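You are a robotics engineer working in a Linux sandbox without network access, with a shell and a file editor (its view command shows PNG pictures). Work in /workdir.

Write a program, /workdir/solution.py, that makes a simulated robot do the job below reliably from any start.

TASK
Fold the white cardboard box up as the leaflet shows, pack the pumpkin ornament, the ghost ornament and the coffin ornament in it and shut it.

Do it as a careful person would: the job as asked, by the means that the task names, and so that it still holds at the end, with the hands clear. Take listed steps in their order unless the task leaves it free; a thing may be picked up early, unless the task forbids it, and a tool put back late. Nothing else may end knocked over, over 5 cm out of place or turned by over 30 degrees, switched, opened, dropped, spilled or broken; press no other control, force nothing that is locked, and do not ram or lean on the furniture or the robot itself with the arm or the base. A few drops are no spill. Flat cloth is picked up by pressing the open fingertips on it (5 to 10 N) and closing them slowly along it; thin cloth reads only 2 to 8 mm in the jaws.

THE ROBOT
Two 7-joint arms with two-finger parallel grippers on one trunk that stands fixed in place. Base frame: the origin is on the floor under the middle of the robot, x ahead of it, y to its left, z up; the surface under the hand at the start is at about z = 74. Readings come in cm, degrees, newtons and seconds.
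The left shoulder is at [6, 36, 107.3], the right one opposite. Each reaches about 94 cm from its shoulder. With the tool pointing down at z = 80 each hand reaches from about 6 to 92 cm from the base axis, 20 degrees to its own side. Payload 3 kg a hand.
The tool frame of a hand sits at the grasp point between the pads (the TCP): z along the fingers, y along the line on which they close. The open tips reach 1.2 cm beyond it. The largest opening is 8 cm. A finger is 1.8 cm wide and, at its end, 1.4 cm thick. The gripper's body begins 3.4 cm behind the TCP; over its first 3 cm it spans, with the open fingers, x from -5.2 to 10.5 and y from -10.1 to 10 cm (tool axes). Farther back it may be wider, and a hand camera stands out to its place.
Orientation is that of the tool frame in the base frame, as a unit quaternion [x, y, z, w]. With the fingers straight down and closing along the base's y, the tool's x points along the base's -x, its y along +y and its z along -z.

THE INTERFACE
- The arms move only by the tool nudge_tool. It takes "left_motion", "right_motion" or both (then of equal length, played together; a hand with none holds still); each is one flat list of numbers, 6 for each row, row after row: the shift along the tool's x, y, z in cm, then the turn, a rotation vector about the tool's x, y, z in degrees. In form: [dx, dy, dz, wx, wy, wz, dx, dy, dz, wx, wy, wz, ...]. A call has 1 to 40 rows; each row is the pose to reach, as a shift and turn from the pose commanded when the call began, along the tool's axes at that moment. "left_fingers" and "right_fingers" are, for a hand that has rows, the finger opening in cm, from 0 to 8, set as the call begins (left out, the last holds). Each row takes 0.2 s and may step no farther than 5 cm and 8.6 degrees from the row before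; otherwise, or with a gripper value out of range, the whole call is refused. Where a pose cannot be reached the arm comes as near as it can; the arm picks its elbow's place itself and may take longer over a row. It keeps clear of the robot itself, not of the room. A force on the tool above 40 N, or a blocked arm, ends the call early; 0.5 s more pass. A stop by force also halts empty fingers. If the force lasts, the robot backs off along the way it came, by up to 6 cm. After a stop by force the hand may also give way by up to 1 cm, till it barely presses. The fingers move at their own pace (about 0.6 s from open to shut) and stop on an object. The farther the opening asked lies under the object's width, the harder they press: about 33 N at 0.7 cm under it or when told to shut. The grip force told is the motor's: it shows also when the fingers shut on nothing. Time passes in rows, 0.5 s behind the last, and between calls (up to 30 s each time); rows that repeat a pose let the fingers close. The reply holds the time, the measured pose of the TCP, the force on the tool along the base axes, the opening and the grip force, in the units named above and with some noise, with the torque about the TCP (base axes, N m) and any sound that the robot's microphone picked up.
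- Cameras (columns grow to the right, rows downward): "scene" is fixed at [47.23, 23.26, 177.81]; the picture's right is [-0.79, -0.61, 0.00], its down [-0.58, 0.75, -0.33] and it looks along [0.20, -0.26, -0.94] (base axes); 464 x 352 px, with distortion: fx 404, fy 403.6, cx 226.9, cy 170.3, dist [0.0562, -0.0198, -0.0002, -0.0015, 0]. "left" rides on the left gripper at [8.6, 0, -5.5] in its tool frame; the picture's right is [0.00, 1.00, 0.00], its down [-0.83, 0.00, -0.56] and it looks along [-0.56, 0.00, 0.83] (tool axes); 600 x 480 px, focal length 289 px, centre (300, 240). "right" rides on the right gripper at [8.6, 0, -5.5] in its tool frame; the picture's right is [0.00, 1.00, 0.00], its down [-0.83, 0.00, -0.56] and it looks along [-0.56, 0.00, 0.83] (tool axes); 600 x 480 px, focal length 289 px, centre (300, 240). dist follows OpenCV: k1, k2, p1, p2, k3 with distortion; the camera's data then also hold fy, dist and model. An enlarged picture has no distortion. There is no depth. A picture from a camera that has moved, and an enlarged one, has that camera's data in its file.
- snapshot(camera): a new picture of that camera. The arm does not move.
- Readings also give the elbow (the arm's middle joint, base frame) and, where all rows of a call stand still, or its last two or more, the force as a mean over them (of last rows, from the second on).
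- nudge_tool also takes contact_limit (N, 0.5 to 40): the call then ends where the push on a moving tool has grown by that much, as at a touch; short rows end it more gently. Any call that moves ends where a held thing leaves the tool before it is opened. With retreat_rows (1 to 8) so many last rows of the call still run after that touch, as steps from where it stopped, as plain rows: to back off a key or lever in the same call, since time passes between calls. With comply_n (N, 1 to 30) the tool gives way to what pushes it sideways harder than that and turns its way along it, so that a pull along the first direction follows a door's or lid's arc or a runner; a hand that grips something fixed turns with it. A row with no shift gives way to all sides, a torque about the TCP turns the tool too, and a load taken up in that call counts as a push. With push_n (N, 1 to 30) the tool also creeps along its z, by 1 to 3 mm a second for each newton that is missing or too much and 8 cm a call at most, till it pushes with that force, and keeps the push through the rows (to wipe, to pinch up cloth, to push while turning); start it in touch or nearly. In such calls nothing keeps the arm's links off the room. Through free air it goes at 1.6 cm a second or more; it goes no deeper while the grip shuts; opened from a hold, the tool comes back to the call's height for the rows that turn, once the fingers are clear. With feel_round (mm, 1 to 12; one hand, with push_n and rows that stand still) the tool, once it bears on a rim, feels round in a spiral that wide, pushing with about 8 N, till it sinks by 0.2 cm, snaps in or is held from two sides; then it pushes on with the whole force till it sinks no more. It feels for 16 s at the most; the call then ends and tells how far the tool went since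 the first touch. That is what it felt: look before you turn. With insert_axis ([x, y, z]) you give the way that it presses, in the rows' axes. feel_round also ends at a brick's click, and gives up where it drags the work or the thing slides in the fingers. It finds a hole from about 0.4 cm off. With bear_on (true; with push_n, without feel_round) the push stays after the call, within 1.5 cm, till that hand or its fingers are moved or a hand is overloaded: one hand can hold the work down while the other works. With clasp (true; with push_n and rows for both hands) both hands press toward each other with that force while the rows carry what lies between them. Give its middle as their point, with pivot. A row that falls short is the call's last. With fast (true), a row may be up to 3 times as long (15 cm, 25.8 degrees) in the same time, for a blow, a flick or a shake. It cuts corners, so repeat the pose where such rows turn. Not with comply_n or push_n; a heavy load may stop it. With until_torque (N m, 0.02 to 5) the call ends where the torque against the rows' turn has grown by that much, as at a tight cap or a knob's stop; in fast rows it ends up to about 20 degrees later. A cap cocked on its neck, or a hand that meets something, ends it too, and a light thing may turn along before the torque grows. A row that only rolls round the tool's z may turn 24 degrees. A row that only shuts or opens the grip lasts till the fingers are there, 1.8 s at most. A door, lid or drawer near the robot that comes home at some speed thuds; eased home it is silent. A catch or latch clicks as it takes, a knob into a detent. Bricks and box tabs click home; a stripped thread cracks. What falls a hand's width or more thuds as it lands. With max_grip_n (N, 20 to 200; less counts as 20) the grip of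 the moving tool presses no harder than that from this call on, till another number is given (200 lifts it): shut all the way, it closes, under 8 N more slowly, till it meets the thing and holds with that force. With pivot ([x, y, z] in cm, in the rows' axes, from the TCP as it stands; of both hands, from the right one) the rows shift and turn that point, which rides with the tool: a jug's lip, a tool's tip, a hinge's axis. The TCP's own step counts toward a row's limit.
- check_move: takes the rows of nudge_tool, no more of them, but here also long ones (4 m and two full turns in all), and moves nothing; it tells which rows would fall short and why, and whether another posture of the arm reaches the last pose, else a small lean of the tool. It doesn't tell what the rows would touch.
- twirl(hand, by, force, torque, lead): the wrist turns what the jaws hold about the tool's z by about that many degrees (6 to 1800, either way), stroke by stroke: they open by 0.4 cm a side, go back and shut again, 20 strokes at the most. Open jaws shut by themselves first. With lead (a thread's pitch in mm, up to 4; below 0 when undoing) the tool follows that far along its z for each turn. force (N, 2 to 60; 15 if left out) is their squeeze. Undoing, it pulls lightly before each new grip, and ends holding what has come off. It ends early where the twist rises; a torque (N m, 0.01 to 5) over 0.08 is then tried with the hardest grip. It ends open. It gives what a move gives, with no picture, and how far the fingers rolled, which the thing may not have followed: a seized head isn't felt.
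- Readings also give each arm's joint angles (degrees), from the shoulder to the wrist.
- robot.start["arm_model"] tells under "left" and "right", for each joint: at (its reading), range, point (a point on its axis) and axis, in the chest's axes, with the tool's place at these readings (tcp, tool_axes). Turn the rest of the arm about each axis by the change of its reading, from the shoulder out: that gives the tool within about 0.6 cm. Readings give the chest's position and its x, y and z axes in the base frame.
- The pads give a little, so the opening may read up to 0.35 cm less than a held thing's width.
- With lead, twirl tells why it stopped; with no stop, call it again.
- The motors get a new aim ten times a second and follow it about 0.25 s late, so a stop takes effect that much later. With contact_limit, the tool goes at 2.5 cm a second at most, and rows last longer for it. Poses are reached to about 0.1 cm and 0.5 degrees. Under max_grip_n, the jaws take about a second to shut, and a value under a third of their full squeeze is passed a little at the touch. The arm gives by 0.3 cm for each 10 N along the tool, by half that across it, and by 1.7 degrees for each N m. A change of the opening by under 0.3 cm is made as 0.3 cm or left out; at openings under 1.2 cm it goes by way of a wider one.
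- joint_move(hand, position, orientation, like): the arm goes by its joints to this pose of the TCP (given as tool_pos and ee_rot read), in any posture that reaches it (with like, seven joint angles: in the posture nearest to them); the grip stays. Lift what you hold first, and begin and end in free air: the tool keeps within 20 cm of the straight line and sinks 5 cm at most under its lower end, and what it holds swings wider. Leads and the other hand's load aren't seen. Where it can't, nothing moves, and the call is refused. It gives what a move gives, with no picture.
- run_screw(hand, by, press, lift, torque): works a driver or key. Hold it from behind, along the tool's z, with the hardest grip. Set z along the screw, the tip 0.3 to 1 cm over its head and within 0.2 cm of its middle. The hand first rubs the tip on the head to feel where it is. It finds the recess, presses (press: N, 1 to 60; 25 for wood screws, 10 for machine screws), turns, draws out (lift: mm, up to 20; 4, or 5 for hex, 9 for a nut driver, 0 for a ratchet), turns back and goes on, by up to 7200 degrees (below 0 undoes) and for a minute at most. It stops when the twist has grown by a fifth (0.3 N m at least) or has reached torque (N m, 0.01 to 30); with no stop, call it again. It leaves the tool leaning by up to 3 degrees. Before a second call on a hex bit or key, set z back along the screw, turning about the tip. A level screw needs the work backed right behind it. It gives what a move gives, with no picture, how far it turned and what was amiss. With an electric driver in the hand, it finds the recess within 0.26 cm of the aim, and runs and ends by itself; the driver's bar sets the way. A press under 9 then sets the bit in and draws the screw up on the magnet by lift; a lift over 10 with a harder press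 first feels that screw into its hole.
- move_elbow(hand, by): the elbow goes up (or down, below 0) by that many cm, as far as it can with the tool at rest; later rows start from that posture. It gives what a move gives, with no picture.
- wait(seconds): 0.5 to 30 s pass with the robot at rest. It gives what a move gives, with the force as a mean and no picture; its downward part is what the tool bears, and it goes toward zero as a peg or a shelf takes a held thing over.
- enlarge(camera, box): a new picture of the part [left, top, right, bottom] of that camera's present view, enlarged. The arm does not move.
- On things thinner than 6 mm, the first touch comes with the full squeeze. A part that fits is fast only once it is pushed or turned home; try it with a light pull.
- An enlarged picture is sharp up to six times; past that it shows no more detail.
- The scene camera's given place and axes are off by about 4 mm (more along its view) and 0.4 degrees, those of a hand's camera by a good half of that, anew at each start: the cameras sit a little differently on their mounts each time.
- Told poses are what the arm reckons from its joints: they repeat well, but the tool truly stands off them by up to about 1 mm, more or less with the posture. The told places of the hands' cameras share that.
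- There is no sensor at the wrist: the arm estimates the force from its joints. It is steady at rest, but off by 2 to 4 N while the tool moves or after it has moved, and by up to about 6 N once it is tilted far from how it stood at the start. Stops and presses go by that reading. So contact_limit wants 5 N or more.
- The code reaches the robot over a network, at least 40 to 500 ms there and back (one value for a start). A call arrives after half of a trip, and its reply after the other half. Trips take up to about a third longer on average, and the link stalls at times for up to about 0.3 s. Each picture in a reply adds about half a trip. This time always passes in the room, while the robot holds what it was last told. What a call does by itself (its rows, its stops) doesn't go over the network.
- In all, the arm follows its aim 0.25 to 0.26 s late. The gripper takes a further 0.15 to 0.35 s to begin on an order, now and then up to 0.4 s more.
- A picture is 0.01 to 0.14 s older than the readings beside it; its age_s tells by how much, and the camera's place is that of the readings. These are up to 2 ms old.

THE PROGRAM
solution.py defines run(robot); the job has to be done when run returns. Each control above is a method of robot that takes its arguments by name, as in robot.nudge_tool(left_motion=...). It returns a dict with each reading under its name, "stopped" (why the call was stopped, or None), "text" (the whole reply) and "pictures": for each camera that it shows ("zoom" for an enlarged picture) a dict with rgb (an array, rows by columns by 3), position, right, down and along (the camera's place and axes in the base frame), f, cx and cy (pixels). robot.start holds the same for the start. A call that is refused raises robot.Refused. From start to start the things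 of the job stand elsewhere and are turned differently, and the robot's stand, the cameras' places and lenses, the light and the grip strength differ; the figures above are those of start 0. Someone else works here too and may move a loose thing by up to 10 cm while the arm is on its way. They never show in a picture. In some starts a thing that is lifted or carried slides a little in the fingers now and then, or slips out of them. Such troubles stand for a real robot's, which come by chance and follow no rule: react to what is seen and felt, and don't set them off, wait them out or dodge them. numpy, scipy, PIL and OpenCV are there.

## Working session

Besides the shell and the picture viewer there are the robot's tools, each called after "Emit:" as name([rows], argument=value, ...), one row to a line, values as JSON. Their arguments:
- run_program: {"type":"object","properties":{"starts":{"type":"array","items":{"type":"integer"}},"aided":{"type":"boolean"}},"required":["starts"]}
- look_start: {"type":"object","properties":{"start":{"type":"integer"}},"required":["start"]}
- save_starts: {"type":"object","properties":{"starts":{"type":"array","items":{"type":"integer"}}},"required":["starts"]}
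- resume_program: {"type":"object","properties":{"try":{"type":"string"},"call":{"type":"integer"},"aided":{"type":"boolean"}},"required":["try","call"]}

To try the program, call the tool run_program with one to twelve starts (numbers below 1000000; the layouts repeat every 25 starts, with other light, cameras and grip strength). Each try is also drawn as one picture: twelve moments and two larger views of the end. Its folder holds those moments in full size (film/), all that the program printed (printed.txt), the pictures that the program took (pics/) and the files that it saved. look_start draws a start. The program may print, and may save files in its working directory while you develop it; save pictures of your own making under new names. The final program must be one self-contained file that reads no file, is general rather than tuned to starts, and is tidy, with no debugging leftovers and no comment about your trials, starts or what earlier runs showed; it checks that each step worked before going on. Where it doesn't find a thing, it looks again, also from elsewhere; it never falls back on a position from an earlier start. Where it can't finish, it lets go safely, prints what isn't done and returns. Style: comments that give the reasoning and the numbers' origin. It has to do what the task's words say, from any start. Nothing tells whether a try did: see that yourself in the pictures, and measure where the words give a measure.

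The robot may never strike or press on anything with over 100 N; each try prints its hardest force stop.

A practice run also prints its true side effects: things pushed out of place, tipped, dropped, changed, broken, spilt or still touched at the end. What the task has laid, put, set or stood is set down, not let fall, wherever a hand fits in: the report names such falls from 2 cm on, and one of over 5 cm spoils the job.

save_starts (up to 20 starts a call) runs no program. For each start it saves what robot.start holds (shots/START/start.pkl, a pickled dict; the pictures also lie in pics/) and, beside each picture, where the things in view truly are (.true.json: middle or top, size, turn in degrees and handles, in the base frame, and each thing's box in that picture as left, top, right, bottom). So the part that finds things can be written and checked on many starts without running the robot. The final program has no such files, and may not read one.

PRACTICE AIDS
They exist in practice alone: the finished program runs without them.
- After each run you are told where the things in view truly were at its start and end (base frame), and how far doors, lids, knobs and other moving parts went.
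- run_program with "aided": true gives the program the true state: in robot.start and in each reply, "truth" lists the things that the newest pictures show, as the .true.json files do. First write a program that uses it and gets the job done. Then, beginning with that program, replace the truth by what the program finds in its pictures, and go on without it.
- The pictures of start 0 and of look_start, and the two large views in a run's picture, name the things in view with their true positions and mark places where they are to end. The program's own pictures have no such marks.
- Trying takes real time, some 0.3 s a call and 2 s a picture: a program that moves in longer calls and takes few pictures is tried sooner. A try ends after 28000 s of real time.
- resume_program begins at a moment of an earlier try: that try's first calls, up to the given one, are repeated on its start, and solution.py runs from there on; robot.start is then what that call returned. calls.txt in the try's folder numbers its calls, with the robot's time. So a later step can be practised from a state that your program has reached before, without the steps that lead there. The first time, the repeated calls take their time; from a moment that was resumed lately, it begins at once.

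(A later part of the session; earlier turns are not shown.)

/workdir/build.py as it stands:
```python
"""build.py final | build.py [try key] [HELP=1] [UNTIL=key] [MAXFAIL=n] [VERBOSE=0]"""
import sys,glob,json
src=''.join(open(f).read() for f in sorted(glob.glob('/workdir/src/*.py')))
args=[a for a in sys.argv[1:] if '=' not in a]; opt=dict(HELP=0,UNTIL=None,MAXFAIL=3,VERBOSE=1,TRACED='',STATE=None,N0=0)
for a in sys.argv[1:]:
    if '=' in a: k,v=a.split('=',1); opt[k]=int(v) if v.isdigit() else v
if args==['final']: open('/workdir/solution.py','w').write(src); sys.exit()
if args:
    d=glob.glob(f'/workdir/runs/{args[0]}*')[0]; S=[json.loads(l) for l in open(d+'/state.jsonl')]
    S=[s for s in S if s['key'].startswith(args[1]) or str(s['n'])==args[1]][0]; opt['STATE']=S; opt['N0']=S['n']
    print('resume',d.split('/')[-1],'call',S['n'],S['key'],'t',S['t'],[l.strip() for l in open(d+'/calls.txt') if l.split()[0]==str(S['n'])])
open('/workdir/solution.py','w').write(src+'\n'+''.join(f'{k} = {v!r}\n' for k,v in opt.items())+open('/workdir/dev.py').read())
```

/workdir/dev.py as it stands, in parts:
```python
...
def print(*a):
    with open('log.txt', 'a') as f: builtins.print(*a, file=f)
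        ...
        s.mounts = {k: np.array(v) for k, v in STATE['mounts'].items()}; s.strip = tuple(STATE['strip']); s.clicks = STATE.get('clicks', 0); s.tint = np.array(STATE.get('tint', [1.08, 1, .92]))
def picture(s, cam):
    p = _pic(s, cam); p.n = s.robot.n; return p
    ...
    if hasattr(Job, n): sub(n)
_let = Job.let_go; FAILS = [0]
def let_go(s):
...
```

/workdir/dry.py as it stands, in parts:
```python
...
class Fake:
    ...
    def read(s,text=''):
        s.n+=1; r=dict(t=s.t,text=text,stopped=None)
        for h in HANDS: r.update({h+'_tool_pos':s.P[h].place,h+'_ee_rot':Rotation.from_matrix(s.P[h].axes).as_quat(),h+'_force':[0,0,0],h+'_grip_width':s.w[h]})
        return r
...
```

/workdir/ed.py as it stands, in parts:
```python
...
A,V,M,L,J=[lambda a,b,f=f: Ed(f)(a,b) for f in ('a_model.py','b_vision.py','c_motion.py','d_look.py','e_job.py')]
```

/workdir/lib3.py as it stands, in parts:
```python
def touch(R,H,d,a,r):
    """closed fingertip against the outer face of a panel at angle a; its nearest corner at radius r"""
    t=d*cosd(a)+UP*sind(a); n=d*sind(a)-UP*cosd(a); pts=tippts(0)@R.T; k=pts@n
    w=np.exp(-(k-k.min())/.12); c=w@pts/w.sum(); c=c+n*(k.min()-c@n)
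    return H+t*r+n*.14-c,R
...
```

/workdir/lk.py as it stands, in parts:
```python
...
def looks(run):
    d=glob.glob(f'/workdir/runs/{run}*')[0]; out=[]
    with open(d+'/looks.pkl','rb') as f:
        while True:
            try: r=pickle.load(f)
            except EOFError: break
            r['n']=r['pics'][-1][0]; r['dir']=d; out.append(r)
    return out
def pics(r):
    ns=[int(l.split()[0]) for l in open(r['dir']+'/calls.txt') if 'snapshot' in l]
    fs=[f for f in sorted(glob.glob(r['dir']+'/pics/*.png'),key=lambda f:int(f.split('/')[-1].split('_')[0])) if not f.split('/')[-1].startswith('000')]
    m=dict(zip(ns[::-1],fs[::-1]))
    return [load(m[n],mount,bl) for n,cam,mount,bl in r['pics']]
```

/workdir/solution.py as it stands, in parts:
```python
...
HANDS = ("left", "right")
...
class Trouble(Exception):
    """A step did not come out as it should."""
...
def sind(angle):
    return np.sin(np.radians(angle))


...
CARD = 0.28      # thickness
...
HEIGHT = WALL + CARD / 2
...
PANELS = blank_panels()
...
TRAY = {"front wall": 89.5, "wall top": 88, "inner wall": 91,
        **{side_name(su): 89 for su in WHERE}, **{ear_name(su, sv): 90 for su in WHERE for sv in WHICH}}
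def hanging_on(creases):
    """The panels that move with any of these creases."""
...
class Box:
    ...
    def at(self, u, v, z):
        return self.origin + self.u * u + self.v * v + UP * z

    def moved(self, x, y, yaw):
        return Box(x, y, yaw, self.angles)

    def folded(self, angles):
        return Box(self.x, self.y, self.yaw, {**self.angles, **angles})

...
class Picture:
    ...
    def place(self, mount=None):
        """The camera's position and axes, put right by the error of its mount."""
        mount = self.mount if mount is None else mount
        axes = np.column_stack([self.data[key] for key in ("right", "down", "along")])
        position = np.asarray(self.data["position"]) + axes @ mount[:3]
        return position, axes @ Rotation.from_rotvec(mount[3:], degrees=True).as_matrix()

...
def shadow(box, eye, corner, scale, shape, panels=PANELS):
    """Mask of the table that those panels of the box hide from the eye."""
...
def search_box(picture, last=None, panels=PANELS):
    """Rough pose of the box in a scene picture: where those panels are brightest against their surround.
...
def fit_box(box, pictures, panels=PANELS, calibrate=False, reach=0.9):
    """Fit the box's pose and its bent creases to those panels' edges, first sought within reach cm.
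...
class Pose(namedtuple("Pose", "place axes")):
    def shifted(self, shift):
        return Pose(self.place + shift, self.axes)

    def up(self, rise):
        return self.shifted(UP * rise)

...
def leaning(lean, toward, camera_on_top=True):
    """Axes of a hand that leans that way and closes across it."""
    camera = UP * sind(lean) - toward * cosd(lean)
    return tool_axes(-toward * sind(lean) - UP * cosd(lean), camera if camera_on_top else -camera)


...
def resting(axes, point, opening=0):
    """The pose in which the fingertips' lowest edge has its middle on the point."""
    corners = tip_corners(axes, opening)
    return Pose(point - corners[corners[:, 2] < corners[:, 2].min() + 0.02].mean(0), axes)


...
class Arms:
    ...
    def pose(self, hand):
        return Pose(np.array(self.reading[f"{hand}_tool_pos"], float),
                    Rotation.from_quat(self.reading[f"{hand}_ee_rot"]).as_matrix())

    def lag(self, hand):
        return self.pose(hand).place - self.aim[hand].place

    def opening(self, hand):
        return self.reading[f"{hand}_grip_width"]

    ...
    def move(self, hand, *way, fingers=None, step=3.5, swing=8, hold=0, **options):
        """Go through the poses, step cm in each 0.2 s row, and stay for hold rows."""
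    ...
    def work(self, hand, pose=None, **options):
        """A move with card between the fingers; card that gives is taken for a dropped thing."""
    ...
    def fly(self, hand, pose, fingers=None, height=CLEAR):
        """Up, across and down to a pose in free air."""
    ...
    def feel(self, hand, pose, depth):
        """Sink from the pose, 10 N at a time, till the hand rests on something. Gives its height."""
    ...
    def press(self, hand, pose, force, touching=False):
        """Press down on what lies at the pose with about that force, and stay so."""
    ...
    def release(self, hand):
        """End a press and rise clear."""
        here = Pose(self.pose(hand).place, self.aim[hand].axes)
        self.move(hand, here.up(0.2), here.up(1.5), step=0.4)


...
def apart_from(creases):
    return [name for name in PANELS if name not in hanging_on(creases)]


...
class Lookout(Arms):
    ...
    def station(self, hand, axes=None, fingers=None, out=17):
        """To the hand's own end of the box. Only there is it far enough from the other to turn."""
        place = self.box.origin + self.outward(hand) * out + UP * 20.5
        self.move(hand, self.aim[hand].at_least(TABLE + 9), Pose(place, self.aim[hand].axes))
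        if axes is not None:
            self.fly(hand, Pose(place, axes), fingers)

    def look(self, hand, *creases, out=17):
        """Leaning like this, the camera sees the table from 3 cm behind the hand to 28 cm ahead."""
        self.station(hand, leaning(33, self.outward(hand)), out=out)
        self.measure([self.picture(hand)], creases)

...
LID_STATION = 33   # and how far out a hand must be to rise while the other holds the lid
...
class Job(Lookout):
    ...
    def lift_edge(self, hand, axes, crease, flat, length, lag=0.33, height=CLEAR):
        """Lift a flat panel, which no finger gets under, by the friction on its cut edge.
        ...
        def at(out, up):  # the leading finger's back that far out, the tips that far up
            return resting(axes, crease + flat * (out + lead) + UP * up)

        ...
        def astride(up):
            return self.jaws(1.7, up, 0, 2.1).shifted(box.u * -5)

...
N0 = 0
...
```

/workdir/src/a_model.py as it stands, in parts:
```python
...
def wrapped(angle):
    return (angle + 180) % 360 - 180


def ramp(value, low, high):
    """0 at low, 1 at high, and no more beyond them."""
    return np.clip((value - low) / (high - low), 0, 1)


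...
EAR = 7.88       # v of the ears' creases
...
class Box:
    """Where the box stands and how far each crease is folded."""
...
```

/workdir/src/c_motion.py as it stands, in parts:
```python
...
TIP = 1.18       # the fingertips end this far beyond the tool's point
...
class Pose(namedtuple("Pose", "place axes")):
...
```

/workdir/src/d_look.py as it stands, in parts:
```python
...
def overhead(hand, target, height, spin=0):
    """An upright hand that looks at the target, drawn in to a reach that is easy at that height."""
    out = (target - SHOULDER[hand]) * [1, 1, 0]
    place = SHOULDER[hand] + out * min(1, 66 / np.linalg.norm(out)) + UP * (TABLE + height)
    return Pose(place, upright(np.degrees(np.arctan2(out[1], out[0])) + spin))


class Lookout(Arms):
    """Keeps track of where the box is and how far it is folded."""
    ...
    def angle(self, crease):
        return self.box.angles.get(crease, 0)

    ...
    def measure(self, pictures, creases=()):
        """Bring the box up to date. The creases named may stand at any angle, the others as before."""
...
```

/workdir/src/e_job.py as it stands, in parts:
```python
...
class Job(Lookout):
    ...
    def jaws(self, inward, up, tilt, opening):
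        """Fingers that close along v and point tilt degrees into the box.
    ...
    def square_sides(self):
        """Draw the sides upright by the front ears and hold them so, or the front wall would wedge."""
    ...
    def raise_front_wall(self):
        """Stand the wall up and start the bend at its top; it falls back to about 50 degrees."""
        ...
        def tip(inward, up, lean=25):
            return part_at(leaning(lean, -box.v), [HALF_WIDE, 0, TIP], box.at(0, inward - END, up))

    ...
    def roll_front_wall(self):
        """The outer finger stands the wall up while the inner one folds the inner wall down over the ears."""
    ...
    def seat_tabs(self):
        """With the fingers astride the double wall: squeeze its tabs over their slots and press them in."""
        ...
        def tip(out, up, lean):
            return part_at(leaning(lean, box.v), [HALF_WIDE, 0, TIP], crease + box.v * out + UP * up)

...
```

```bash
cd /workdir && for s in 130 107 147 104 108 127; do echo "--- $s"; grep -A14 "lock_front_wall\[" runs/055_start$s/log.txt | head -24 | cut -c1-200; done; cat qq.py; sed -n 240,256p runs/055_start130/calls.txt | cut -c1-200
```

```text
--- 130
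== [194] lock_front_wall[] t400
  [210] press lag[0.18 0.1  1.29] F23 off[0.3 0.1] FS=92 NS=92
  [211] square_sides off[0.3 0.1]
  [215] look l s0.78 (61.3,9.8,-180) e[ 0.06 -0.05  0.13]
  [227] lift_edge WT=10
  [234] raise_front_wall FW=51 WT=32 IW=3
  [243] roll_front_wall FW=89 WT=74 IW=92 FS=88 NS=88
  [254] look l s0.00 (61.3,9.8,-180) e[ -6.74  -7.95 -72.87] FW=78/89 WT=88/63 IW=91/102
Trying to lock the front wall: the box is not where it should be
   at measure < measure < measure < look < seat_tabs < lock_front_wall off[6.7 8. ] WT=63 IW=102 BW=-10 {'l': array([61.21, 20.85, 94.49]), 'r': array([ 61.32, -23.18,  94.56])}
  [259] heard: thud, thud
  [280] look l s0.21 (57.8,8.6,-180) e[ 21.94 -30.43  82.14] FW=22/87 WT=2/56 IW=68/88
Trying to lock the front wall: the box is not where it should be
   at measure < measure < measure < find_box off[-22.5  30. ] {'l': array([37.99, 41.35, 99.97]), 'r': array([ 38.  , -41.4 ,  99.98])}
  [306] look l s0.22 (57.8,7.5,-180) e[ 21.95 -31.54  82.14] FW=23/87 WT=3/56 IW=66/88
--- 107
== [196] lock_front_wall[] t413
  [212] press lag[0.17 0.06 1.34] F24 off[0.2 0.1] FS=92 NS=92
  [213] square_sides off[0.2 0.1]
  [217] look l s0.81 (61.1,16.9,-180) e[ 0.13 -0.04  0.44]
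  [229] lift_edge WT=11
  [236] raise_front_wall FW=51 WT=32 IW=3
  [245] roll_front_wall FW=89 WT=76 IW=90
  [255] look l s0.00 (61.1,16.9,-180) e[ -6.57  -7.24 -73.56] FW=78/88 WT=88/68 IW=91/95
Trying to lock the front wall: the box is not where it should be
   at measure < measure < measure < look < seat_tabs < lock_front_wall off[6.6 7.2] WT=68 IW=95 BW=-12 FS=88 NS=88 {'l': array([61.09, 27.83, 94.53]), 'r': array([ 61.44, -16.17,  94.51])}
  [261] heard: thud
  [281] look l s0.20 (57.8,13.1,-180) e[ 40.22 -39.88 179.1 ] FS=90/82 FW=0/52 WT=28/45 IW=64/57 5s
Trying to lock the front wall: the box is not where it should be
   at measure < measure < measure < find_box off[-40.3  41.6] {'l': array([38.05, 41.37, 99.92]), 'r': array([ 38.06, -41.43, 100.02])}
  [307] look l s0.24 (57.8,9.8,180) e[ 40.25 -43.18 178.9 ] FS=90/82 NBE=94/90 FW=0/52 WT=25/45 IW=46/57 5s
--- 147
== [195] lock_front_wall[] t438
  [210] press lag[ 0.17 -0.08  0.96] F26 off[ 0.3 -0. ] FS=92 NS=92
  [211] square_sides off[ 0.3 -0. ]
  [215] look r s0.79 (60.9,9.0,2) e[-0.    0.01  0.51]
  [228] lift_edge off[0.1 0.2] WT=10
  [235] raise_front_wall off[0.1 0.2] FW=51 WT=32 IW=3
  [244] roll_front_wall off[0.1 0.2] FW=88 WT=75 IW=90 FS=89 NS=89 NFE=90
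  [255] look r s0.00 (60.9,9.0,2) e[-7.    8.21 77.51] FW=81/89 WT=88/64 IW=91/100
Trying to lock the front wall: the box is not where it should be
   at measure < measure < measure < look < seat_tabs < lock_front_wall off[ 7.  -8.2] WT=64 IW=100 BW=-6 {'l': array([60.08, 41.94, 94.52]), 'r': array([61.13, -2.03, 94.51])}
  [264] heard: thud, thud, thud
  [281] look l s0.23 (57.8,-3.5,0) e[  -4.97   19.21 -119.95] FW=27/86 WT=0/56 IW=75/84 4s
Trying to lock the front wall: the box is not where it should be
   at measure < measure < measure < find_box off[  4.3 -18.2] {'l': array([38.04, 41.36, 99.98]), 'r': array([ 38.04, -41.43,  99.98])}
  [307] look l s0.18 (57.8,-14.4,0) e[  -4.96    8.27 -119.96] NS=92/88 FS=79/88 FW=41/86 WT=72/56 IW=101/84 5s
--- 104
== [195] lock_front_wall[] t388
  [211] press lag[0.14 0.11 1.25] F21 FS=89 NS=91
  [216] look l s0.81 (60.9,18.3,-180) e[ 0.03 -0.14  0.11]
  [229] lift_edge WT=11
  [236] raise_front_wall FW=51 WT=32
  [245] roll_front_wall FW=89 WT=94 IW=66
  [257] look l s0.74 (61.0,17.9,-179) e[-0.04 -0.1   0.51] FW=90/90 WT=88/75 IW=91/104
  [261] heard: click, click
  [265] press lag[ 0.41 -0.17  1.41] F30 WT=90 IW=89
== [266] fold_lid_panels[] t537
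  [279] look l s0.94 (63.7,21.8,180) e[ 0.   -0.14 -0.02]
  [293] look r s1.00 (63.7,21.7,180) e[ 0.02 -0.21 -0.07]
  [295] right hand out of reach, approached as far as the arm can: row 1
  [300] feel z75.80 off[-0.   0.2]
  [306] lift_edge off[-0.   0.2] fw=18
--- 108
== [196] lock_front_wall[] t418
  [212] press lag[0.14 0.14 1.41] F27 off[0.3 0.2] FS=91 NS=92
  [213] square_sides off[0.3 0.2]
  [217] look l s0.77 (61.0,19.7,-179) e[-0.05 -0.12 -0.42]
  [229] lift_edge WT=11 IW=3
  [236] raise_front_wall FW=51 WT=33
  [245] roll_front_wall off[0.1 0.2] FW=89 WT=95 IW=65 NS=90 NFE=90
  [257] look l s0.81 (61.1,19.3,-179) e[-0.11 -0.2   0.25] FW=90/90 WT=88/76 IW=91/102
  [261] heard: click, click
  [265] press lag[ 0.39 -0.15  1.47] F31 off[0.1 0.2] WT=90 IW=89
  [266] seat_tabs off[0.  0.2]
== [266] fold_lid_panels[] t574
  [279] look l s0.89 (63.6,22.1,-179) e[-0.06 -0.2  -0.22]
  [290] press lag[ 0.33 -0.23  1.46] F29 off[0.1 0.2]
  [294] look r s1.00 (63.7,22.1,-179) e[-0.03 -0.15 -0.18]
--- 127
== [194] lock_front_wall[] t456
  [210] press lag[0.14 0.15 1.27] F25 off[0.2 0.2] FS=92 NS=92
  [211] square_sides off[0.2 0.2]
  [215] look l s0.80 (61.2,21.1,-180) e[ 0.1  -0.14  0.11]
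  [227] lift_edge WT=11
  [234] raise_front_wall FW=51 WT=32 IW=3
  [243] roll_front_wall FW=89 WT=76 IW=90 NFE=90
  [254] look l s0.72 (61.4,20.6,180) e[ 0.2  -0.14 -0.32] FW=90/90 WT=88/73 IW=91/106
  [259] heard: click, click
  [261] press lag[ 0.4  -0.12  1.4 ] F30 off[-0.2  0.1] WT=89 FS=89 NS=89
  [262] seat_tabs off[-0.2  0.2]
== [262] fold_lid_panels[] t624
  [275] look l s0.92 (63.4,24.6,-180) e[ 0.09 -0.15  0.15]
  [289] look r s1.00 (63.3,24.5,-180) e[-0.02 -0.18  0.13]
  [291] right hand out of reach, approached as far as the arm can: row 1
import json,sys,glob
d=glob.glob(f'/workdir/runs/{sys.argv[1]}*')[0]; a,b=map(int,sys.argv[2:4]); prev=None
for l in open(d+'/q.jsonl'):
    n,w,ql,qr,fl,fr,pl,pr=json.loads(l)
    if a<=n<=b: print(n,w[-1][:9],'L',*pl,'|',*[round(x) for x in fl],' R',*pr,'|',*[round(x) for x in fr],*([' q',*map(round,ql),'|',*map(round,qr)] if len(sys.argv)>4 else []))
240 505.6 s nudge_tool
241 507.4 s nudge_tool
242 509.5 s nudge_tool
243 511.7 s nudge_tool
244 513.2 s nudge_tool
245 515.7 s nudge_tool
246 517.5 s nudge_tool
247 519.8 s nudge_tool
248 521.0 s nudge_tool
249 522.6 s nudge_tool
250 525.0 s nudge_tool
251 526.6 s nudge_tool
252 529.6 s nudge_tool
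253 530.8 s wait
254 530.9 s snapshot
255 533.8 s nudge_tool
256 535.2 s nudge_tool
```

```bash
cd /workdir && cat t15.py && python3 t15.py 055 | cut -c1-170 | head -70; cat ed.py
```

```text
import json,numpy as np,glob,re,sys
for d in sorted(glob.glob(f'runs/{sys.argv[1]}*')):
    Q={}
    for l in open(d+'/q.jsonl'):
        n,w,ql,qr,fl,fr,pl,pr=json.loads(l); Q[n]=(np.array([pl,pr]),np.array([fl,fr]))
    o=[]
    for l in open(d+'/log.txt'):
        m=re.match(r'\s+\[(\d+)\] lift_edge (.*)',l)
        if not m: continue
        n=int(m[1]); h=np.linalg.norm(Q[n][0]-Q[n-1][0],axis=1).argmax()
        z=np.array([Q[k][0][h][2] for k in range(n-9,n-1) if k in Q]); i=max(j for j in range(1,len(z)) if z[j]-z[j-1]>.3)
        what=re.sub(r'off\[.*?\] ?','',m[2]).split(' ')[0]
        o.append(f"{what}:"+','.join(f'{100*(v-z[i-1]+.28):.0f}' for v in z[i+1:]))
    print(d[-3:],' '.join(o))
104 NS=16:12,6,2,3 FS=18:8,3,17 WT=11:9,7,10 fw=18:3,10,24 nw=15:11,3,5 flap=17:10,3,5,5
106 NS=17:7,3,8 FS=18:11,3,11,19 WT=10:6,4,6 fw=18:6,12,16,29 nw=17:7,6,7 flap=18:7,4,8
107 NS=16:7,10,5 FS=18:13,5,21,24,24 WT=11:9,2,5
108 NS=16:10,3,9,9 FS=18:11,7,16,24 WT=11:7,5,3 fw=18:13,12,25,25 nw=16:9,14,10 flap=16:11,8,9,8
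109 NS=17:7,7,10,10 FS=18:14,1,18 WT=11:7,10,7 fw=18:-1,1,11,22 nw=16:2,5,10 flap=16:2,3,4,4
110 NS=3:4,13,14
127 NS=17:3,8,6,6 FS=19:12,3,26 WT=11:6,8,6 fw=18:8,9,24 nw=16:3,11,13 flap=17:4,11,9,8
128 NS=16:10,9,8 FS=18:16,-1,13 WT=11:7,1,4 fw=18:10,7,19 nw=16:10,2,5
130 NS=17:4,14,12 FS=18:11,6,13,21 WT=10:7,7,5
138 NS=16:14,-0,5,3 FS=19:7,6,30 WT=10:9,2,9,8 nw=15:7,14,8
145 NS=17:10,3,8,8 FS=18:5,10,19 WT=8:4,9,3,2 nw=17:10,6,-2
147 NS=16:6,13,10 FS=18:11,7,22 WT=10:7,8,9
class Ed:
    def __init__(s,f): s.f='/workdir/src/'+f; s.s=open(s.f).read()
    def __call__(s,a,b):
        assert s.s.count(a)==1,(a,s.s.count(a)); s.s=s.s.replace(a,b); open(s.f,'w').write(s.s)
A,V,M,L,J=[lambda a,b,f=f: Ed(f)(a,b) for f in ('a_model.py','b_vision.py','c_motion.py','d_look.py','e_job.py')]
```

```bash
cd /workdir && cp -r src src_055 && cat > e1.py <<'EOF'
from ed import *
# ---- E: friction lift
J('''        The backs of the shut fingers push on the edge with about 10 N and rise along its arc.
        """''','''        The backs of the shut fingers push on the edge with about 10 N and rise along its arc.
        Gives how much further in than expected the edge was felt.
        """''')
J('''        # The edge is under 3 mm high, so the height is taken by touch from the card itself.
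        top = at(length - 1.5 - lead, CARD)
        self.fly(hand, top.up(1), fingers=0, height=height)
        level = self.feel(hand, top.up(0.15), 0.9) - top.place[2] + 0.06
        self.move(hand, top.up(0.6), at(length + 0.8, CARD + 0.6), step=1)
        self.move(hand, at(length + 0.8, level), step=0.3, hold=2)
        level -= self.lag(hand)[2]
        self.move(hand, at(length + 0.6, level), step=0.2)
        bite = 0.45
        for _ in range(4):
            self.move(hand, at(length - bite, level), step=0.22, hold=1)
            missing = lag - self.lag(hand) @ flat
            if missing < 0.05:
                break
            bite += min(0.45, 1.6 * missing)
''','''        # The edge is under 3 mm high, so the tips slide in on the table, which is found by touch.
        beside, on_top = at(length + 0.7, 0), at(length - 1.5 - lead, CARD)
        self.fly(hand, beside.up(1.2), fingers=0, height=height)
        try:
            level = self.feel(hand, beside.up(0.35), 0.9) - beside.place[2] - 0.08
        except Trouble:  # they are beyond the table's rim and have to pass just over it
            self.move(hand, beside.up(1.2), on_top.up(1), step=1)
            level = self.feel(hand, on_top.up(0.35), 0.9) - on_top.place[2] + 0.05
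            self.move(hand, on_top.up(0.6), beside.up(1), step=1)
        self.move(hand, beside.up(level), step=0.2, hold=1)
        bite = 0.45
        for _ in range(4):
            self.move(hand, at(length - bite, level), step=0.22, hold=1)
            missing = lag - self.lag(hand) @ flat
            if missing < 0.05:
                break
            bite += min(0.45, 1.6 * missing)
''')
J('''        self.move(hand, at(length + 2, length * sind(45)), step=0.6)
''','''        self.move(hand, at(length + 2, length * sind(45)), step=0.6)
        return np.clip(bite - 0.6, 0, 0.6)  # the push itself takes up to 0.6 cm
''')
J('''            self.lift_edge(hand, axes, crease, flat, length, height=height)
        radius''','''            crease = crease - flat * self.lift_edge(hand, axes, crease, flat, length, height=height)
        radius''')
J("length * sind(angle) - 0.95))","length * sind(angle) - 1.15))")
# ---- D
V("doubt[:2].max() < 0.15","doubt[:2].max() < 0.3")
# ---- C
V('''def search_box(picture, last=None, panels=PANELS):
    """Rough pose of the box in a scene picture: where those panels are brightest against their surround.

    Without a last pose it looks for the flat blank all over the mat.
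    """''','''def search_box(picture, last=None, creases=()):
    """Rough pose of the box in a scene picture: where it is brightest against its surround.

    Without a last pose it looks for the flat blank all over the mat. The panels on the creases
    named may stand at any angle, so they count neither way.
    """''')
V('''        inside = shadow(start.moved(start.x, start.y, yaw), picture.place()[0], start.origin[:2] - half, scale,
                        (2 * half * scale + 1,) * 2, panels)
        ring = cv2.dilate(inside, np.ones((7, 7), np.uint8)) - inside
''','''        box = start.moved(start.x, start.y, yaw)
        frame = picture.place()[0], start.origin[:2] - half, scale, (2 * half * scale + 1,) * 2
        inside = shadow(box, *frame, apart_from(creases))
        covered = shadow(box, *frame) | shadow(box.folded(dict.fromkeys(creases, 0)), *frame)
        ring = cv2.dilate(inside, np.ones((7, 7), np.uint8)) & (1 - covered)
''')
L('''def apart_from(creases):
    return [name for name in PANELS if name not in hanging_on(creases)]


''','')
A('''def within(outline, points):''','''def apart_from(creases):
    return [name for name in PANELS if name not in hanging_on(creases)]


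def within(outline, points):''')
L('''        first, sure = self.strip is None, apart_from(creases)
        scene = self.picture("scene")
        rough = search_box(scene, None if first else self.box, sure)
        self.box = fit_box(rough, [scene], sure, reach=1.5)[0]''','''        first, scene = self.strip is None, self.picture("scene")
        rough = search_box(scene, None if first else self.box, creases)
        self.box = fit_box(rough, [scene], apart_from(creases), reach=1.5)[0]''')
# ---- A
J('''        # The tabs scrape over the floor. Told to shut, the fingers stop at that drag with little
        # force, so they are asked in step by step till the wall has its finished 0.95 cm.
        self.work(hand, astride(1.25), step=0.4)
        for _ in range(5):
            width = self.opening(hand)
            self.work(hand, fingers=width - 0.7 if width > 1.9 else 0, hold=4)
            if self.opening(hand) < 1.15:
                break
        self.work(hand, fingers=2.1, hold=3)
        self.move(box.back, self.aim[box.back].shifted(self.aim[box.back].axes[:, 2] * -8))
        self.move(hand, astride(7), step=1.2)
        self.station(box.back, out=LID_STATION)
        self.box = box.folded(TRAY)
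        self.look(hand, "front wall", out=11)
        if not self.box.locked:
            raise Trouble("the front wall sprang open")
        top = resting(leaning(0, -box.v), self.box.at(0, -7.7, HEIGHT + 0.25), 7)  # a fingertip over each tab
        self.fly(hand, top.up(1.2), fingers=7)
        self.press(hand, top, 30)
        self.release(hand)
''','''        self.work(hand, astride(1.25), step=0.4)
        for _ in range(3):
            # The tabs scrape over the floor. Told to shut, the fingers stop at that drag with little
            # force, so they are asked in step by step till the wall has its finished 0.9 cm.
            for _ in range(5):
                width = self.opening(hand)
                self.work(hand, fingers=width - 0.7 if width > 1.9 else 0, hold=4)
                if self.opening(hand) < 1.15:
                    break
            # Eased just enough to slide, they keep the tabs there while the palm comes down on the top.
            self.work(hand, fingers=0.97, hold=3)
            self.press(hand, astride(0.8), 28, touching=True)
            self.work(hand, astride(1.25), step=0.3)
            if self.clicks >= 2:
                break
        self.work(hand, fingers=8, hold=4)  # a wall that is not locked would cling to narrower fingers
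        self.move(box.back, self.aim[box.back].shifted(self.aim[box.back].axes[:, 2] * -8))
        self.move(hand, astride(7), step=1.2)
        self.station(box.back, out=LID_STATION)
        self.box = box.folded(TRAY)
        self.look(hand, "front wall", out=11)
''')
EOF
python3 e1.py && python3 - <<'EOF'
import re
s=open('/workdir/dev.py').read()
s=s.replace("def picture(s, cam):","""    if MID:
        s.aim = {h: s.pose(h) for h in HANDS}
        if BOX: s.box = s.box.moved(*map(float, BOX.split(',')))
def picture(s, cam):""")
s=s.replace("_let = Job.let_go;","""def once(name):
    f = getattr(Job, name); left = [1]
    def g(s, *a, **k):
        if left: return left.pop()
        return f(s, *a, **k)
    setattr(Job, name, g)
for n in MID.split(',') if MID else (): once(n)
_let = Job.let_go;""")
open('/workdir/dev.py','w').write(s)
s=open('/workdir/build.py').read()
s=s.replace("STATE=None,N0=0)","STATE=None,N0=0,MID='',BOX='')").replace("opt['N0']=S['n']","opt['N0']=opt['N0'] or S['n']")
open('/workdir/build.py','w').write(s)
EOF
python3 build.py 055_start130 lock_front_wall MID=square_sides,look,raise_front_wall,roll_front_wall BOX=61.3,9.8,-180 N0=243 TRACED=seat_tabs UNTIL=fold_lid MAXFAIL=0 && python3 -c "import ast;ast.parse(open('/workdir/solution.py').read())"
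```

```text
resume 055_start130 call 194 lock_front_wall[] t 400.3 ['194 400.4 s snapshot']
```

Emit:
resume_program(try="055_start130", call=243, aided=true)

```text
start 130: the program ran to its end; ended at 543 s after 18 calls; force stops 0; side effects: none; picture: runs/056_start130/film.png
truly, at the start (base frame, cm): white cardboard box middle [69.8, 8.2, 74.1], turned -169.0 degrees; pumpkin ornament middle [58.4, -28.7, 75.8], turned -103.0 degrees; white cardboard box inside top [69.8, 8.0, 74.3], turned -169.0 degrees; ghost ornament middle [66.7, -30.6, 75.8], turned -103.0 degrees; coffin ornament middle [75.3, -32.6, 75.8], turned -103.0 degrees; white cardboard box right side middle [59.9, 6.2, 74.1], turned to -0.0 degrees (shut 90.0, open 0.0); white cardboard box right front ear middle [57.8, 16.7, 74.1], turned to -0.0 degrees (shut 90.0, open 0.0); white cardboard box right back ear middle [62.0, -4.2, 74.1], turned to 0.0 degrees (shut 90.0, open 0.0); white cardboard box front wall middle [67.7, 18.6, 74.1], turned to -0.0 degrees (shut 90.0, open 0.0); ornament board middle [66.7, -30.6, 74.4], turned -103.0 degrees; white cardboard box wall top middle [67.2, 21.3, 74.1], turned to -0.0 degrees (shut 90.0, open 0.0); white cardboard box back wall middle [71.9, -2.2, 74.1], turned to -0.0 degrees (shut 90.0, open 0.0); white cardboard box inner wall middle [66.6, 24.0, 74.1], turned to 0.0 degrees (shut 90.0, open 0.0); white cardboard box right lid wing middle [65.0, -14.2, 74.1], turned to 0.0 degrees (shut 90.0, open 0.0); white cardboard box left side middle [79.7, 10.2, 74.1], turned to -0.0 degrees (shut 90.0, open 0.0); white cardboard box lid middle [73.9, -12.1, 74.1], turned to 0.0 degrees (shut 90.0, open 0.0)
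truly, at the end (base frame, cm): white cardboard box middle [61.2, 9.6, 74.2], turned 180.0 degrees; pumpkin ornament middle [58.4, -28.7, 75.8], turned -103.0 degrees; white cardboard box inside top [61.2, 9.4, 74.3], turned 180.0 degrees; ghost ornament middle [66.7, -30.6, 75.8], turned -103.0 degrees; coffin ornament middle [75.3, -32.6, 75.8], turned -103.0 degrees; white cardboard box wall top middle [61.2, 17.4, 79.1], turned to 80.9 degrees (shut 90.0, open 0.0); white cardboard box front wall middle [61.2, 17.8, 76.6], turned to 89.5 degrees (shut 90.0, open 0.0); white cardboard box inner wall middle [61.2, 17.1, 76.7], turned to 98.1 degrees (shut 90.0, open 0.0); white cardboard box left front ear middle [66.0, 17.4, 76.7], turned to 89.6 degrees (shut 90.0, open 0.0); white cardboard box right front ear middle [56.5, 17.4, 76.7], turned to 89.6 degrees (shut 90.0, open 0.0); white cardboard box lid flap middle [61.1, -20.8, 74.2], turned to 0.0 degrees (shut 90.0, open 0.0); ornament board middle [66.7, -30.6, 74.4], turned -103.0 degrees; white cardboard box left side middle [68.9, 9.6, 76.6], turned to 88.8 degrees (shut 90.0, open 0.0); white cardboard box right side middle [53.5, 9.6, 76.6], turned to 88.8 degrees (shut 90.0, open 0.0); white cardboard box lid middle [61.2, -11.1, 74.2], turned to -0.1 degrees (shut 90.0, open 0.0); white cardboard box left lid wing middle [70.2, -11.5, 74.2], turned to 0.2 degrees (shut 90.0, open 0.0)
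truly, parts that move: white cardboard box right side turns from 90 (shut) to 0 (open) degrees: -0 at the start, -0 to 142.7 on the way, 88.8 at the end; white cardboard box right front ear turns from 90 (shut) to 0 (open) degrees: -0 at the start, -13.5 to 158 on the way, 89.6 at the end; white cardboard box right back ear turns from 90 (shut) to 0 (open) degrees: 0 at the start, -13.8 to 157.2 on the way, 89.5 at the end; white cardboard box front wall turns from 90 (shut) to 0 (open) degrees: -0 at the start, -0 to 90.6 on the way, 89.5 at the end; white cardboard box wall top turns from 90 (shut) to 0 (open) degrees: -0 at the start, -0 to 81.6 on the way, 80.9 at the end; white cardboard box back wall turns from 90 (shut) to 0 (open) degrees: -0 at the start, -0.4 to 0.4 on the way, 0 at the end; white cardboard box inner wall turns from 90 (shut) to 0 (open) degrees: 0 at the start, 0 to 110.5 on the way, 98.1 at the end; white cardboard box right lid wing turns from 90 (shut) to 0 (open) degrees: 0 at the start, 0 to 0 on the way, 0 at the end
```

```bash
cd /workdir && cat runs/056_start130/log.txt | cut -c1-180; python3 qq.py 056 243 262
```

```text
== [243] lock_front_wall[] t512
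    [244] off[-0.1  0.2] FW=89 WT=74 IW=92 FS=88 FFE=90 FBE=90 NS=88 NFE=90 NBE=90 l w2.03 g2 z2.41 F-1,0
    [245] FW=90 WT=69 IW=106 l w1.25 g2 z2.45 F-0,-1
    [246] off[ 0.  -0.3] WT=73 IW=108 l w0.94 g37 z2.46 F-1,-0
    [247] WT=68 IW=110 l w0.97 g3 z2.47 F-1,-0
  [250] heard: click, click
    [250] WT=80 IW=99 l w1.01 g3 z1.90 F-1,16
    [252] WT=81 IW=98 FS=89 NS=89 l w1.01 g4 z1.89 F1,27
  [252] press lag[ 0.29 -0.07  1.34] F27 off[-0.1 -0.2]
    [254]  l w8.0 g0 z2.46 F-0,0
  [261] look l s0.91 (61.2,9.5,180) e[ 0.04 -0.1  -0.08] FW=90/90 WT=88/81 IW=91/98
  [261] seat_tabs 
dev stop
end [261] t542 box(61,10,-180) FW=90 BW=0 lid=-0 flap=0 fw=0 nw=-1
244 seat_tabs L 56.24 17.3 76.41 | -1 -1 0  R 60.93 6.6 78.27 | -2 2 -1
245 seat_tabs L 56.28 17.36 76.45 | -1 0 -1  R 60.93 6.6 78.27 | -2 2 -1
246 seat_tabs L 56.27 17.35 76.46 | 0 -1 0  R 60.93 6.6 78.28 | -2 2 -1
247 seat_tabs L 56.27 17.34 76.47 | 0 -1 0  R 60.93 6.6 78.28 | -2 2 -1
248 seat_tabs L 56.21 17.37 76.03 | -2 -1 1  R 60.93 6.6 78.28 | -2 2 -1
249 seat_tabs L 56.23 17.37 76.03 | -1 -1 6  R 60.92 6.6 78.29 | -2 2 -1
250 seat_tabs L 56.22 17.39 75.9 | 4 -1 16  R 60.92 6.59 78.29 | -2 2 -1
251 seat_tabs L 56.21 17.38 75.9 | 2 0 22  R 60.9 6.59 78.3 | -2 2 -1
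252 seat_tabs L 56.21 17.37 75.89 | 0 1 27  R 60.9 6.59 78.31 | -2 2 -1
253 seat_tabs L 56.2 17.35 76.46 | 0 0 0  R 60.93 6.6 78.27 | -2 2 -1
254 seat_tabs L 56.2 17.36 76.46 | 0 0 0  R 60.93 6.6 78.27 | -2 2 -1
255 seat_tabs L 56.2 17.36 76.45 | 0 0 -1  R 60.88 2.69 85.22 | -2 1 0
256 seat_tabs L 56.29 17.38 82.24 | 0 -1 -1  R 60.89 2.66 85.22 | -2 1 -1
257 station L 56.31 17.35 82.22 | 0 0 -1  R 61.13 -23.25 94.42 | -2 3 -1
258 look L 61.35 20.91 94.48 | -1 0 -1  R 61.19 -23.22 94.41 | -2 2 -1
259 look L 61.33 20.88 94.44 | 0 -1 1  R 61.17 -23.21 94.42 | -2 1 -1
```

```bash
cd /workdir && cat > e2.py <<'EOF'
from ed import *
J('''        self.look(hand, "front wall", out=11)
''','''        self.look(hand, "front wall", out=11)
        if not self.box.locked:
            raise Trouble("the front wall sprang open")
        # The flat palm leaves the top 10 degrees short of level; a fingertip over each tab does the rest.
        top = resting(leaning(0, -box.v), self.box.at(0, -7.7, HEIGHT + 0.25), 7)
        self.fly(hand, top.up(1.2), fingers=7)
        self.press(hand, top, 30)
        self.release(hand)
''')
J('''        self.move(hand, tip(1, 8), tip(-3, 9), tip(-7, 10), step=1.2, hold=1)
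''','''        self.move(hand, tip(1, 8), tip(-3, 9), tip(-7, 10), step=1.2, hold=1)
        self.box = box.folded({"front wall": 51, "wall top": 32})
''')
J('''        box = self.box
        if not box.locked:
            self.square_sides()
            self.look(box.front)
            self.raise_front_wall()
            self.roll_front_wall()
        elif self.clicks < 2:
            above = self.jaws(2.1, 7, 0, 3).shifted(box.u * -5)
            self.station(box.front, above.axes, fingers=3)
            self.fly(box.front, above)
        if self.clicks < 2:
            self.seat_tabs()
        if self.clicks < 2:
''','''        box = self.box
        if box.locked:
            above = self.jaws(2.1, 7, 0, 3).shifted(box.u * -5)
            self.station(box.front, above.axes, fingers=3)
            self.fly(box.front, above)
        else:
            self.square_sides()
            self.look(box.front)
            if self.angle("front wall") < 30:
                self.raise_front_wall()
        try:
            if not box.locked:
                self.roll_front_wall()
            self.seat_tabs()
        except Trouble:
            self.work(box.front, fingers=8, hold=4)
            raise
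        if self.clicks < 2:
''')
J('''        on_ears = Pose(box.at(0, -EAR, 4.45 + TIP), leaning(0, -box.v, camera_on_top=False))
''','''        if self.angle("inner wall") > 30:  # bent over once already, it covers the ears
            return self.press(box.back, palm, 24)
        on_ears = Pose(box.at(0, -EAR, 4.45 + TIP), leaning(0, -box.v, camera_on_top=False))
''')
V('''    else:  # blue/red is over 0.8, and about 0.55 on wood
        like, light = ramp(blue / red, 0.62, 0.72) * ramp(green / red, 1.15, 1.05), blue''','''    else:  # blue/red is over 0.85, and under 0.7 on wood; green/red is over 1.4 on the mat
        like, light = ramp(blue / red, 0.7, 0.82) * ramp(green / red, 1.3, 1.18), blue''')
L('''        for place in (beside, self.box.at(0, 0, 0), self.box.at(0, -20 * self.box.lid_side, 0),
                      beside - [0, 14, 0], beside - [12, 0, 0], beside + [12, 0, 0]):
            self.fly("right", overhead("right", place - [7, 0, 0], 25))  # the camera sees most ahead of the hand''','''        for place in (beside, beside + [10, 0, 0], self.box.at(0, 0, 0), self.box.at(0, -20 * self.box.lid_side, 0),
                      beside - [0, 14, 0], beside - [12, 0, 0]):
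            self.fly("right", overhead("right", place - [6, 0, 0], 27))  # the camera sees most ahead of the hand''')
EOF
python3 e2.py; cat t13.py; cat t12.py | head -40; cat lk.py
```

```text
from t12 import *
for run in sorted(glob.glob('runs/05[02]*')):
    o=[]; r=looks(run[5:])[0]; P=pics(r); x,y,yaw,A=r['true']; box=Box(x,y,yaw)
    tint=card_tint(box,[p for p in P if p.camera=='right']); st=card_tint(box,P[-1:]); b=search_box(P[-1])
    pl=Plan(P[-1],(54,76),(-10,30),TABLE,2,st).rgb.reshape(-1,3); q=pl[:,1]/pl[:,0]
    for n,name,s,c,yaw_,p in orn_looks(run[5:]):
        near=np.linalg.norm(p.place()[0]-c)<20; ctr=c if near else np.array([68,-25,0]); span,sc=(8,10) if near else (22,6)
        sc_,m,h=match_ornament(name,Plan(p,*[(k-span,k+span) for k in ctr[:2]],ORNAMENT_TOP,sc,tint))
        e=np.linalg.norm((m-c)[:2]); a=(np.degrees(np.arctan2(h[1],h[0]))-90-yaw_+90)%180-90
        if sc_>.3 and len(o)<9: o.append(f'{name[0]}{"N" if near else "f"}{sc_:.2f}'+(f'!{e:.1f}' if e>.5 else '')+(f'@{a:.0f}' if abs(a)>6 and e<2 else ''))
    print(run[9:],tint[::2],st[::2],f'{np.median(q[q>1.1]):.2f}',np.array(free_strip(P[-1],box,st)),np.round([b.x-x,b.y-y,wrapped(b.yaw-yaw)]),*o)
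from lk import *
import re,sys
exec(open('/workdir/src/c_motion.py').read()+open('/workdir/src/d_look.py').read())
def orn_looks(run):
    d=glob.glob(f'/workdir/runs/{run}*')[0]; out=[]
    L=looks(run); mount=[m for r in L for n,cam,m,bl in r['pics'] if cam=='right'][-1]
    for l in open(d+'/log.txt'):
        m=re.search(r'\[(\d+)\] (ghost|coffin|pumpkin) s(-?\d\.\d+) \[(.*?)\] (-?\d+)(?: \[(.*?)\] (\S+) (\S+))?',l)
        if m and m[6]:
            p=pics(dict(dir=d,pics=[(int(m[1]),'right',mount,())]))[0]
            out.append((int(m[1]),m[2],float(m[3]),np.array(m[6].split(','),float),float(m[7]),p))
    return out
if __name__=='__main__':
  ims=[]
  for run in ('052_start100','052_start101','052_start116','052_start118'):
    row=[]
    for n,name,s,c,yaw,p in orn_looks(run):
        if not p.shows(c[None])[0] or name=='coffin': continue
        pl=Plan(p,(c[0]-5,c[0]+5),(c[1]-5,c[1]+5),ORNAMENT_TOP,15); r,g,b=pl.rgb[70:80,70:80].reshape(-1,3).mean(0) if name!='pumpkin' else np.percentile(pl.rgb[55:95,55:95].reshape(-1,3),60,axis=0)
        mat=Plan(p,(52,90),(-40,40),TABLE,2); mm=np.median(mat.rgb[mat.mat()],axis=0)
        if name=='pumpkin': print(run[4:],n,name,s,np.array([r,g,b]),f'g/r {g/r:.2f} b/g {b/g:.2f}',mm)
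        row.append(np.uint8(pl.rgb))
    ims+=(row[:3]+row[3:][-5:]+[np.zeros((150,150,3),np.uint8)]*8)[:8]
  sheet(ims,8)
from vis import *
def looks(run):
    d=glob.glob(f'/workdir/runs/{run}*')[0]; out=[]
    with open(d+'/looks.pkl','rb') as f:
        while True:
            try: r=pickle.load(f)
            except EOFError: break
            r['n']=r['pics'][-1][0]; r['dir']=d; out.append(r)
    return out
def pics(r):
    ns=[int(l.split()[0]) for l in open(r['dir']+'/calls.txt') if 'snapshot' in l]
    fs=[f for f in sorted(glob.glob(r['dir']+'/pics/*.png'),key=lambda f:int(f.split('/')[-1].split('_')[0])) if not f.split('/')[-1].startswith('000')]
    m=dict(zip(ns[::-1],fs[::-1]))
    return [load(m[n],mount,bl) for n,cam,mount,bl in r['pics']]
```

```bash
cd /workdir && sed -i "s#runs/05\[02\]\*#runs/05[25]*#; s/b=search_box(P\[-1\])/b=box/; s/,np.array(free_strip.*\]),\*o)/,*o)/; s/if sc_>.3 and len(o)<9/if sc_>.25 and len(o)<12/" t13.py && (time python3 t13.py) 2>&1 | cut -c1-220 &
cd /workdir && cat > t16.py <<'EOF'
from t12 import *
for run in sys.argv[1:]:
    LL=looks(run)
    for i,r in enumerate(LL):
        if len(r['pics'])!=2 or i==0: continue
        n=r['pics'][0][0]; ns=[int(l.split()[0]) for l in open(r['dir']+'/calls.txt') if 'snapshot' in l]; sn=max(k for k in ns if k<n)
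        mounts={cam:m for _,cam,m,_ in LL[0]['pics']}
        sc=pics(dict(dir=r['dir'],pics=[(sn,'scene',mounts['scene'],LL[0]['pics'][-1][3])]))[0]
        x,y,yaw,A=r['true']; last=Box(x+1,y-1,yaw+3,r['prior'][3]); cr=r['creases']
        b=search_box(sc,last,cr); f,s=fit_box(b,[sc],apart_from(cr),reach=1.5)
        J=Lookout.__new__(Lookout); J.box=f
        try: J.measure(pics(r),cr); e=''
        except Trouble as t: e=t
        print(run,n,np.round([b.x-x,b.y-y,wrapped(b.yaw-yaw)],1),np.round([f.x-x,f.y-y,wrapped(f.yaw-yaw)],1),f'{s:.2f}',np.round([J.box.x-x,J.box.y-y],2),{c:(round(J.angle(c)),round(A.get(c,-1))) for c in cr},e)
EOF
python3 t16.py 055_start110 055_start128 055_start138 055_start145; wait
```

```text
055_start110 90 [-0.2 -0.2  0. ] [-0.  -0.1  0.1] 1.00 [-0.02 -0.1 ] {'far side': (0, 0), 'near side': (6, 5)} 
055_start110 116 [-0.2 -0.2  0. ] [-0.  -0.1  0.1] 1.00 [-0.05 -0.07] {'far side': (0, 0), 'near side': (7, 5)} 
055_start128 349 [0.3 0.  0. ] [-0.1 -0.1 -0.2] 0.86 [-0.09 -0.06] {'flap': (0, 0), 'far wing': (95, 95), 'near wing': (96, 95)} 
055_start128 375 [ 0.3 -3.  -3. ] [ 0.3 -2.4 -3.5] 0.38 [-0.02 -0.06] {'flap': (0, 0), 'far wing': (96, 95), 'near wing': (96, 95)} 
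055_start138 92 [-0.4 -0.2  0. ] [-0.2 -0.   0.1] 1.00 [-0.22 -0.05] {'far side': (0, 0), 'near side': (17, 16)} 
055_start138 409 [0.2 0.5 0. ] [-0.1  0.  -0.3] 0.79 [-0.08  0.  ] {'flap': (0, 0), 'far wing': (0, 0), 'near wing': (96, 95)} 
055_start145 349 [0.1 0.1 0. ] [0.  0.  0.1] 0.81 [0.07 0.02] {'flap': (0, 0), 'far wing': (0, 0), 'near wing': (98, 96)} 
055_start145 375 [0.1 0.1 0. ] [0.  0.  0.1] 0.81 [0.07 0.04] {'flap': (0, 0), 'far wing': (0, 0), 'near wing': (98, 96)} 
start100 [1.05 0.94] [1.06 0.92] 1.43 gf0.90 gN0.86 gN0.75 cf0.78 cN0.78 cN0.73 pf0.79 pN0.79 pN0.81
start101 [1.1  0.92] [1.05 0.94] 1.42 gf0.89 gN0.89 gN0.65 cf0.78 cN0.81 cN0.79 pf0.63@10 pN0.80 pN0.81
start102 [1.08 0.91] [1.09 0.9 ] 1.45
start103 [1.1  0.89] [1.08 0.91] 1.48 gf0.89 gN0.88
start105 [1.12 0.87] [1.13 0.87] 1.41
start113 [1.09 0.91] [1.16 0.85] 1.41
start116 [1.08 0.91] [1.09 0.91] 1.43 gf0.90 gN0.85 gf0.88 gN0.88 gN0.72 cf0.81 cN0.74 cN0.75 pf0.76 pf0.76 pf0.77 pf0.77
start118 [1.11 0.88] [1.11 0.88] 1.42 gf0.91 gN0.88 gN0.78 cf0.79 cN0.81 cN0.80 pf0.34!26.0 pf0.34!24.3 pf0.32!24.9 pf0.78 pN0.79 pN0.79
start120 [1.14 0.87] [1.14 0.87] 1.46
start122 [1.07 0.91] [1.14 0.86] 1.43
start104 [1.11 0.89] [1.1 0.9] 1.39 gf0.88 gN0.87 gN0.71 cf0.76 cN0.80 cN0.79 pf0.79 pN0.80 pN0.81
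start106 [1.1  0.91] [1.09 0.91] 1.42 gf0.89 gN0.89 gN0.74 cf0.75 cN0.78 cN0.79 pf0.82 pN0.80 pN0.80
start107 [1.07 0.92] [1.1 0.9] 1.39
start108 [1.1  0.88] [1.1  0.89] 1.44 gf0.87 gN0.86 gN0.70 cf0.78 cN0.76 cN0.75 pf0.78 pN0.79 pN0.81
start109 [1.15 0.85] [1.1  0.89] 1.41 gf0.89 gN0.84 gN0.71 cf0.38!2.1 cf0.70 cf0.38!2.8 cf0.77 cN0.79 cN0.76 pf0.76 pN0.79 pN0.80
start110 [1.09 0.91] [1.03 0.96] 1.45
start127 [1.1 0.9] [1.05 0.94] 1.43 gf0.88 gN0.90 gN0.65 cf0.75 cN0.81 cN0.78 pf0.80 pN0.80 pN0.80
start128 [1.14 0.87] [1.09 0.91] 1.39
start130 [1.11 0.88] [1.1  0.89] 1.40
start138 [1.07 0.93] [1.1 0.9] 1.45
start145 [1.05 0.92] [1.09 0.9 ] 1.44
start147 [1.1  0.89] [1.1  0.88] 1.43

real	0m51.025s
user	0m47.707s
sys	0m0.558s
```

```bash
cd /workdir && timeout 500 python3 dry.py 0 13 2>&1 | tail -12 | cut -c1-200; python3 build.py HELP=0 VERBOSE=0 MAXFAIL=3
```

```text
   arms 3.3 @roll_front_wall<lock_front_wall
   hands body|body 0.3 @roll_front_wall<lock_front_wall
   hands block|body 0.5 @seat_tabs<lock_front_wall
   arms 3.6 @seat_tabs<lock_front_wall
   body|inner wall 0.0 @seat_tabs<lock_front_wall
   body|near tab 0.0 @seat_tabs<lock_front_wall
   hands body|cam 1.5 @fold_wing<fold_lid_panels
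   hands body|cam 1.5 @bend_inward<fold_wing<fold_lid_panels
   arms 6.1 @lift_edge<bend_inward<fold_wing
   arms 5.9 @bend_inward<fold_wing<fold_lid_panels
   hands body|cam 0.4 @lift_edge<fold_flap<fold_lid_panels
   arms 6.9 @fold_flap<fold_lid_panels
```

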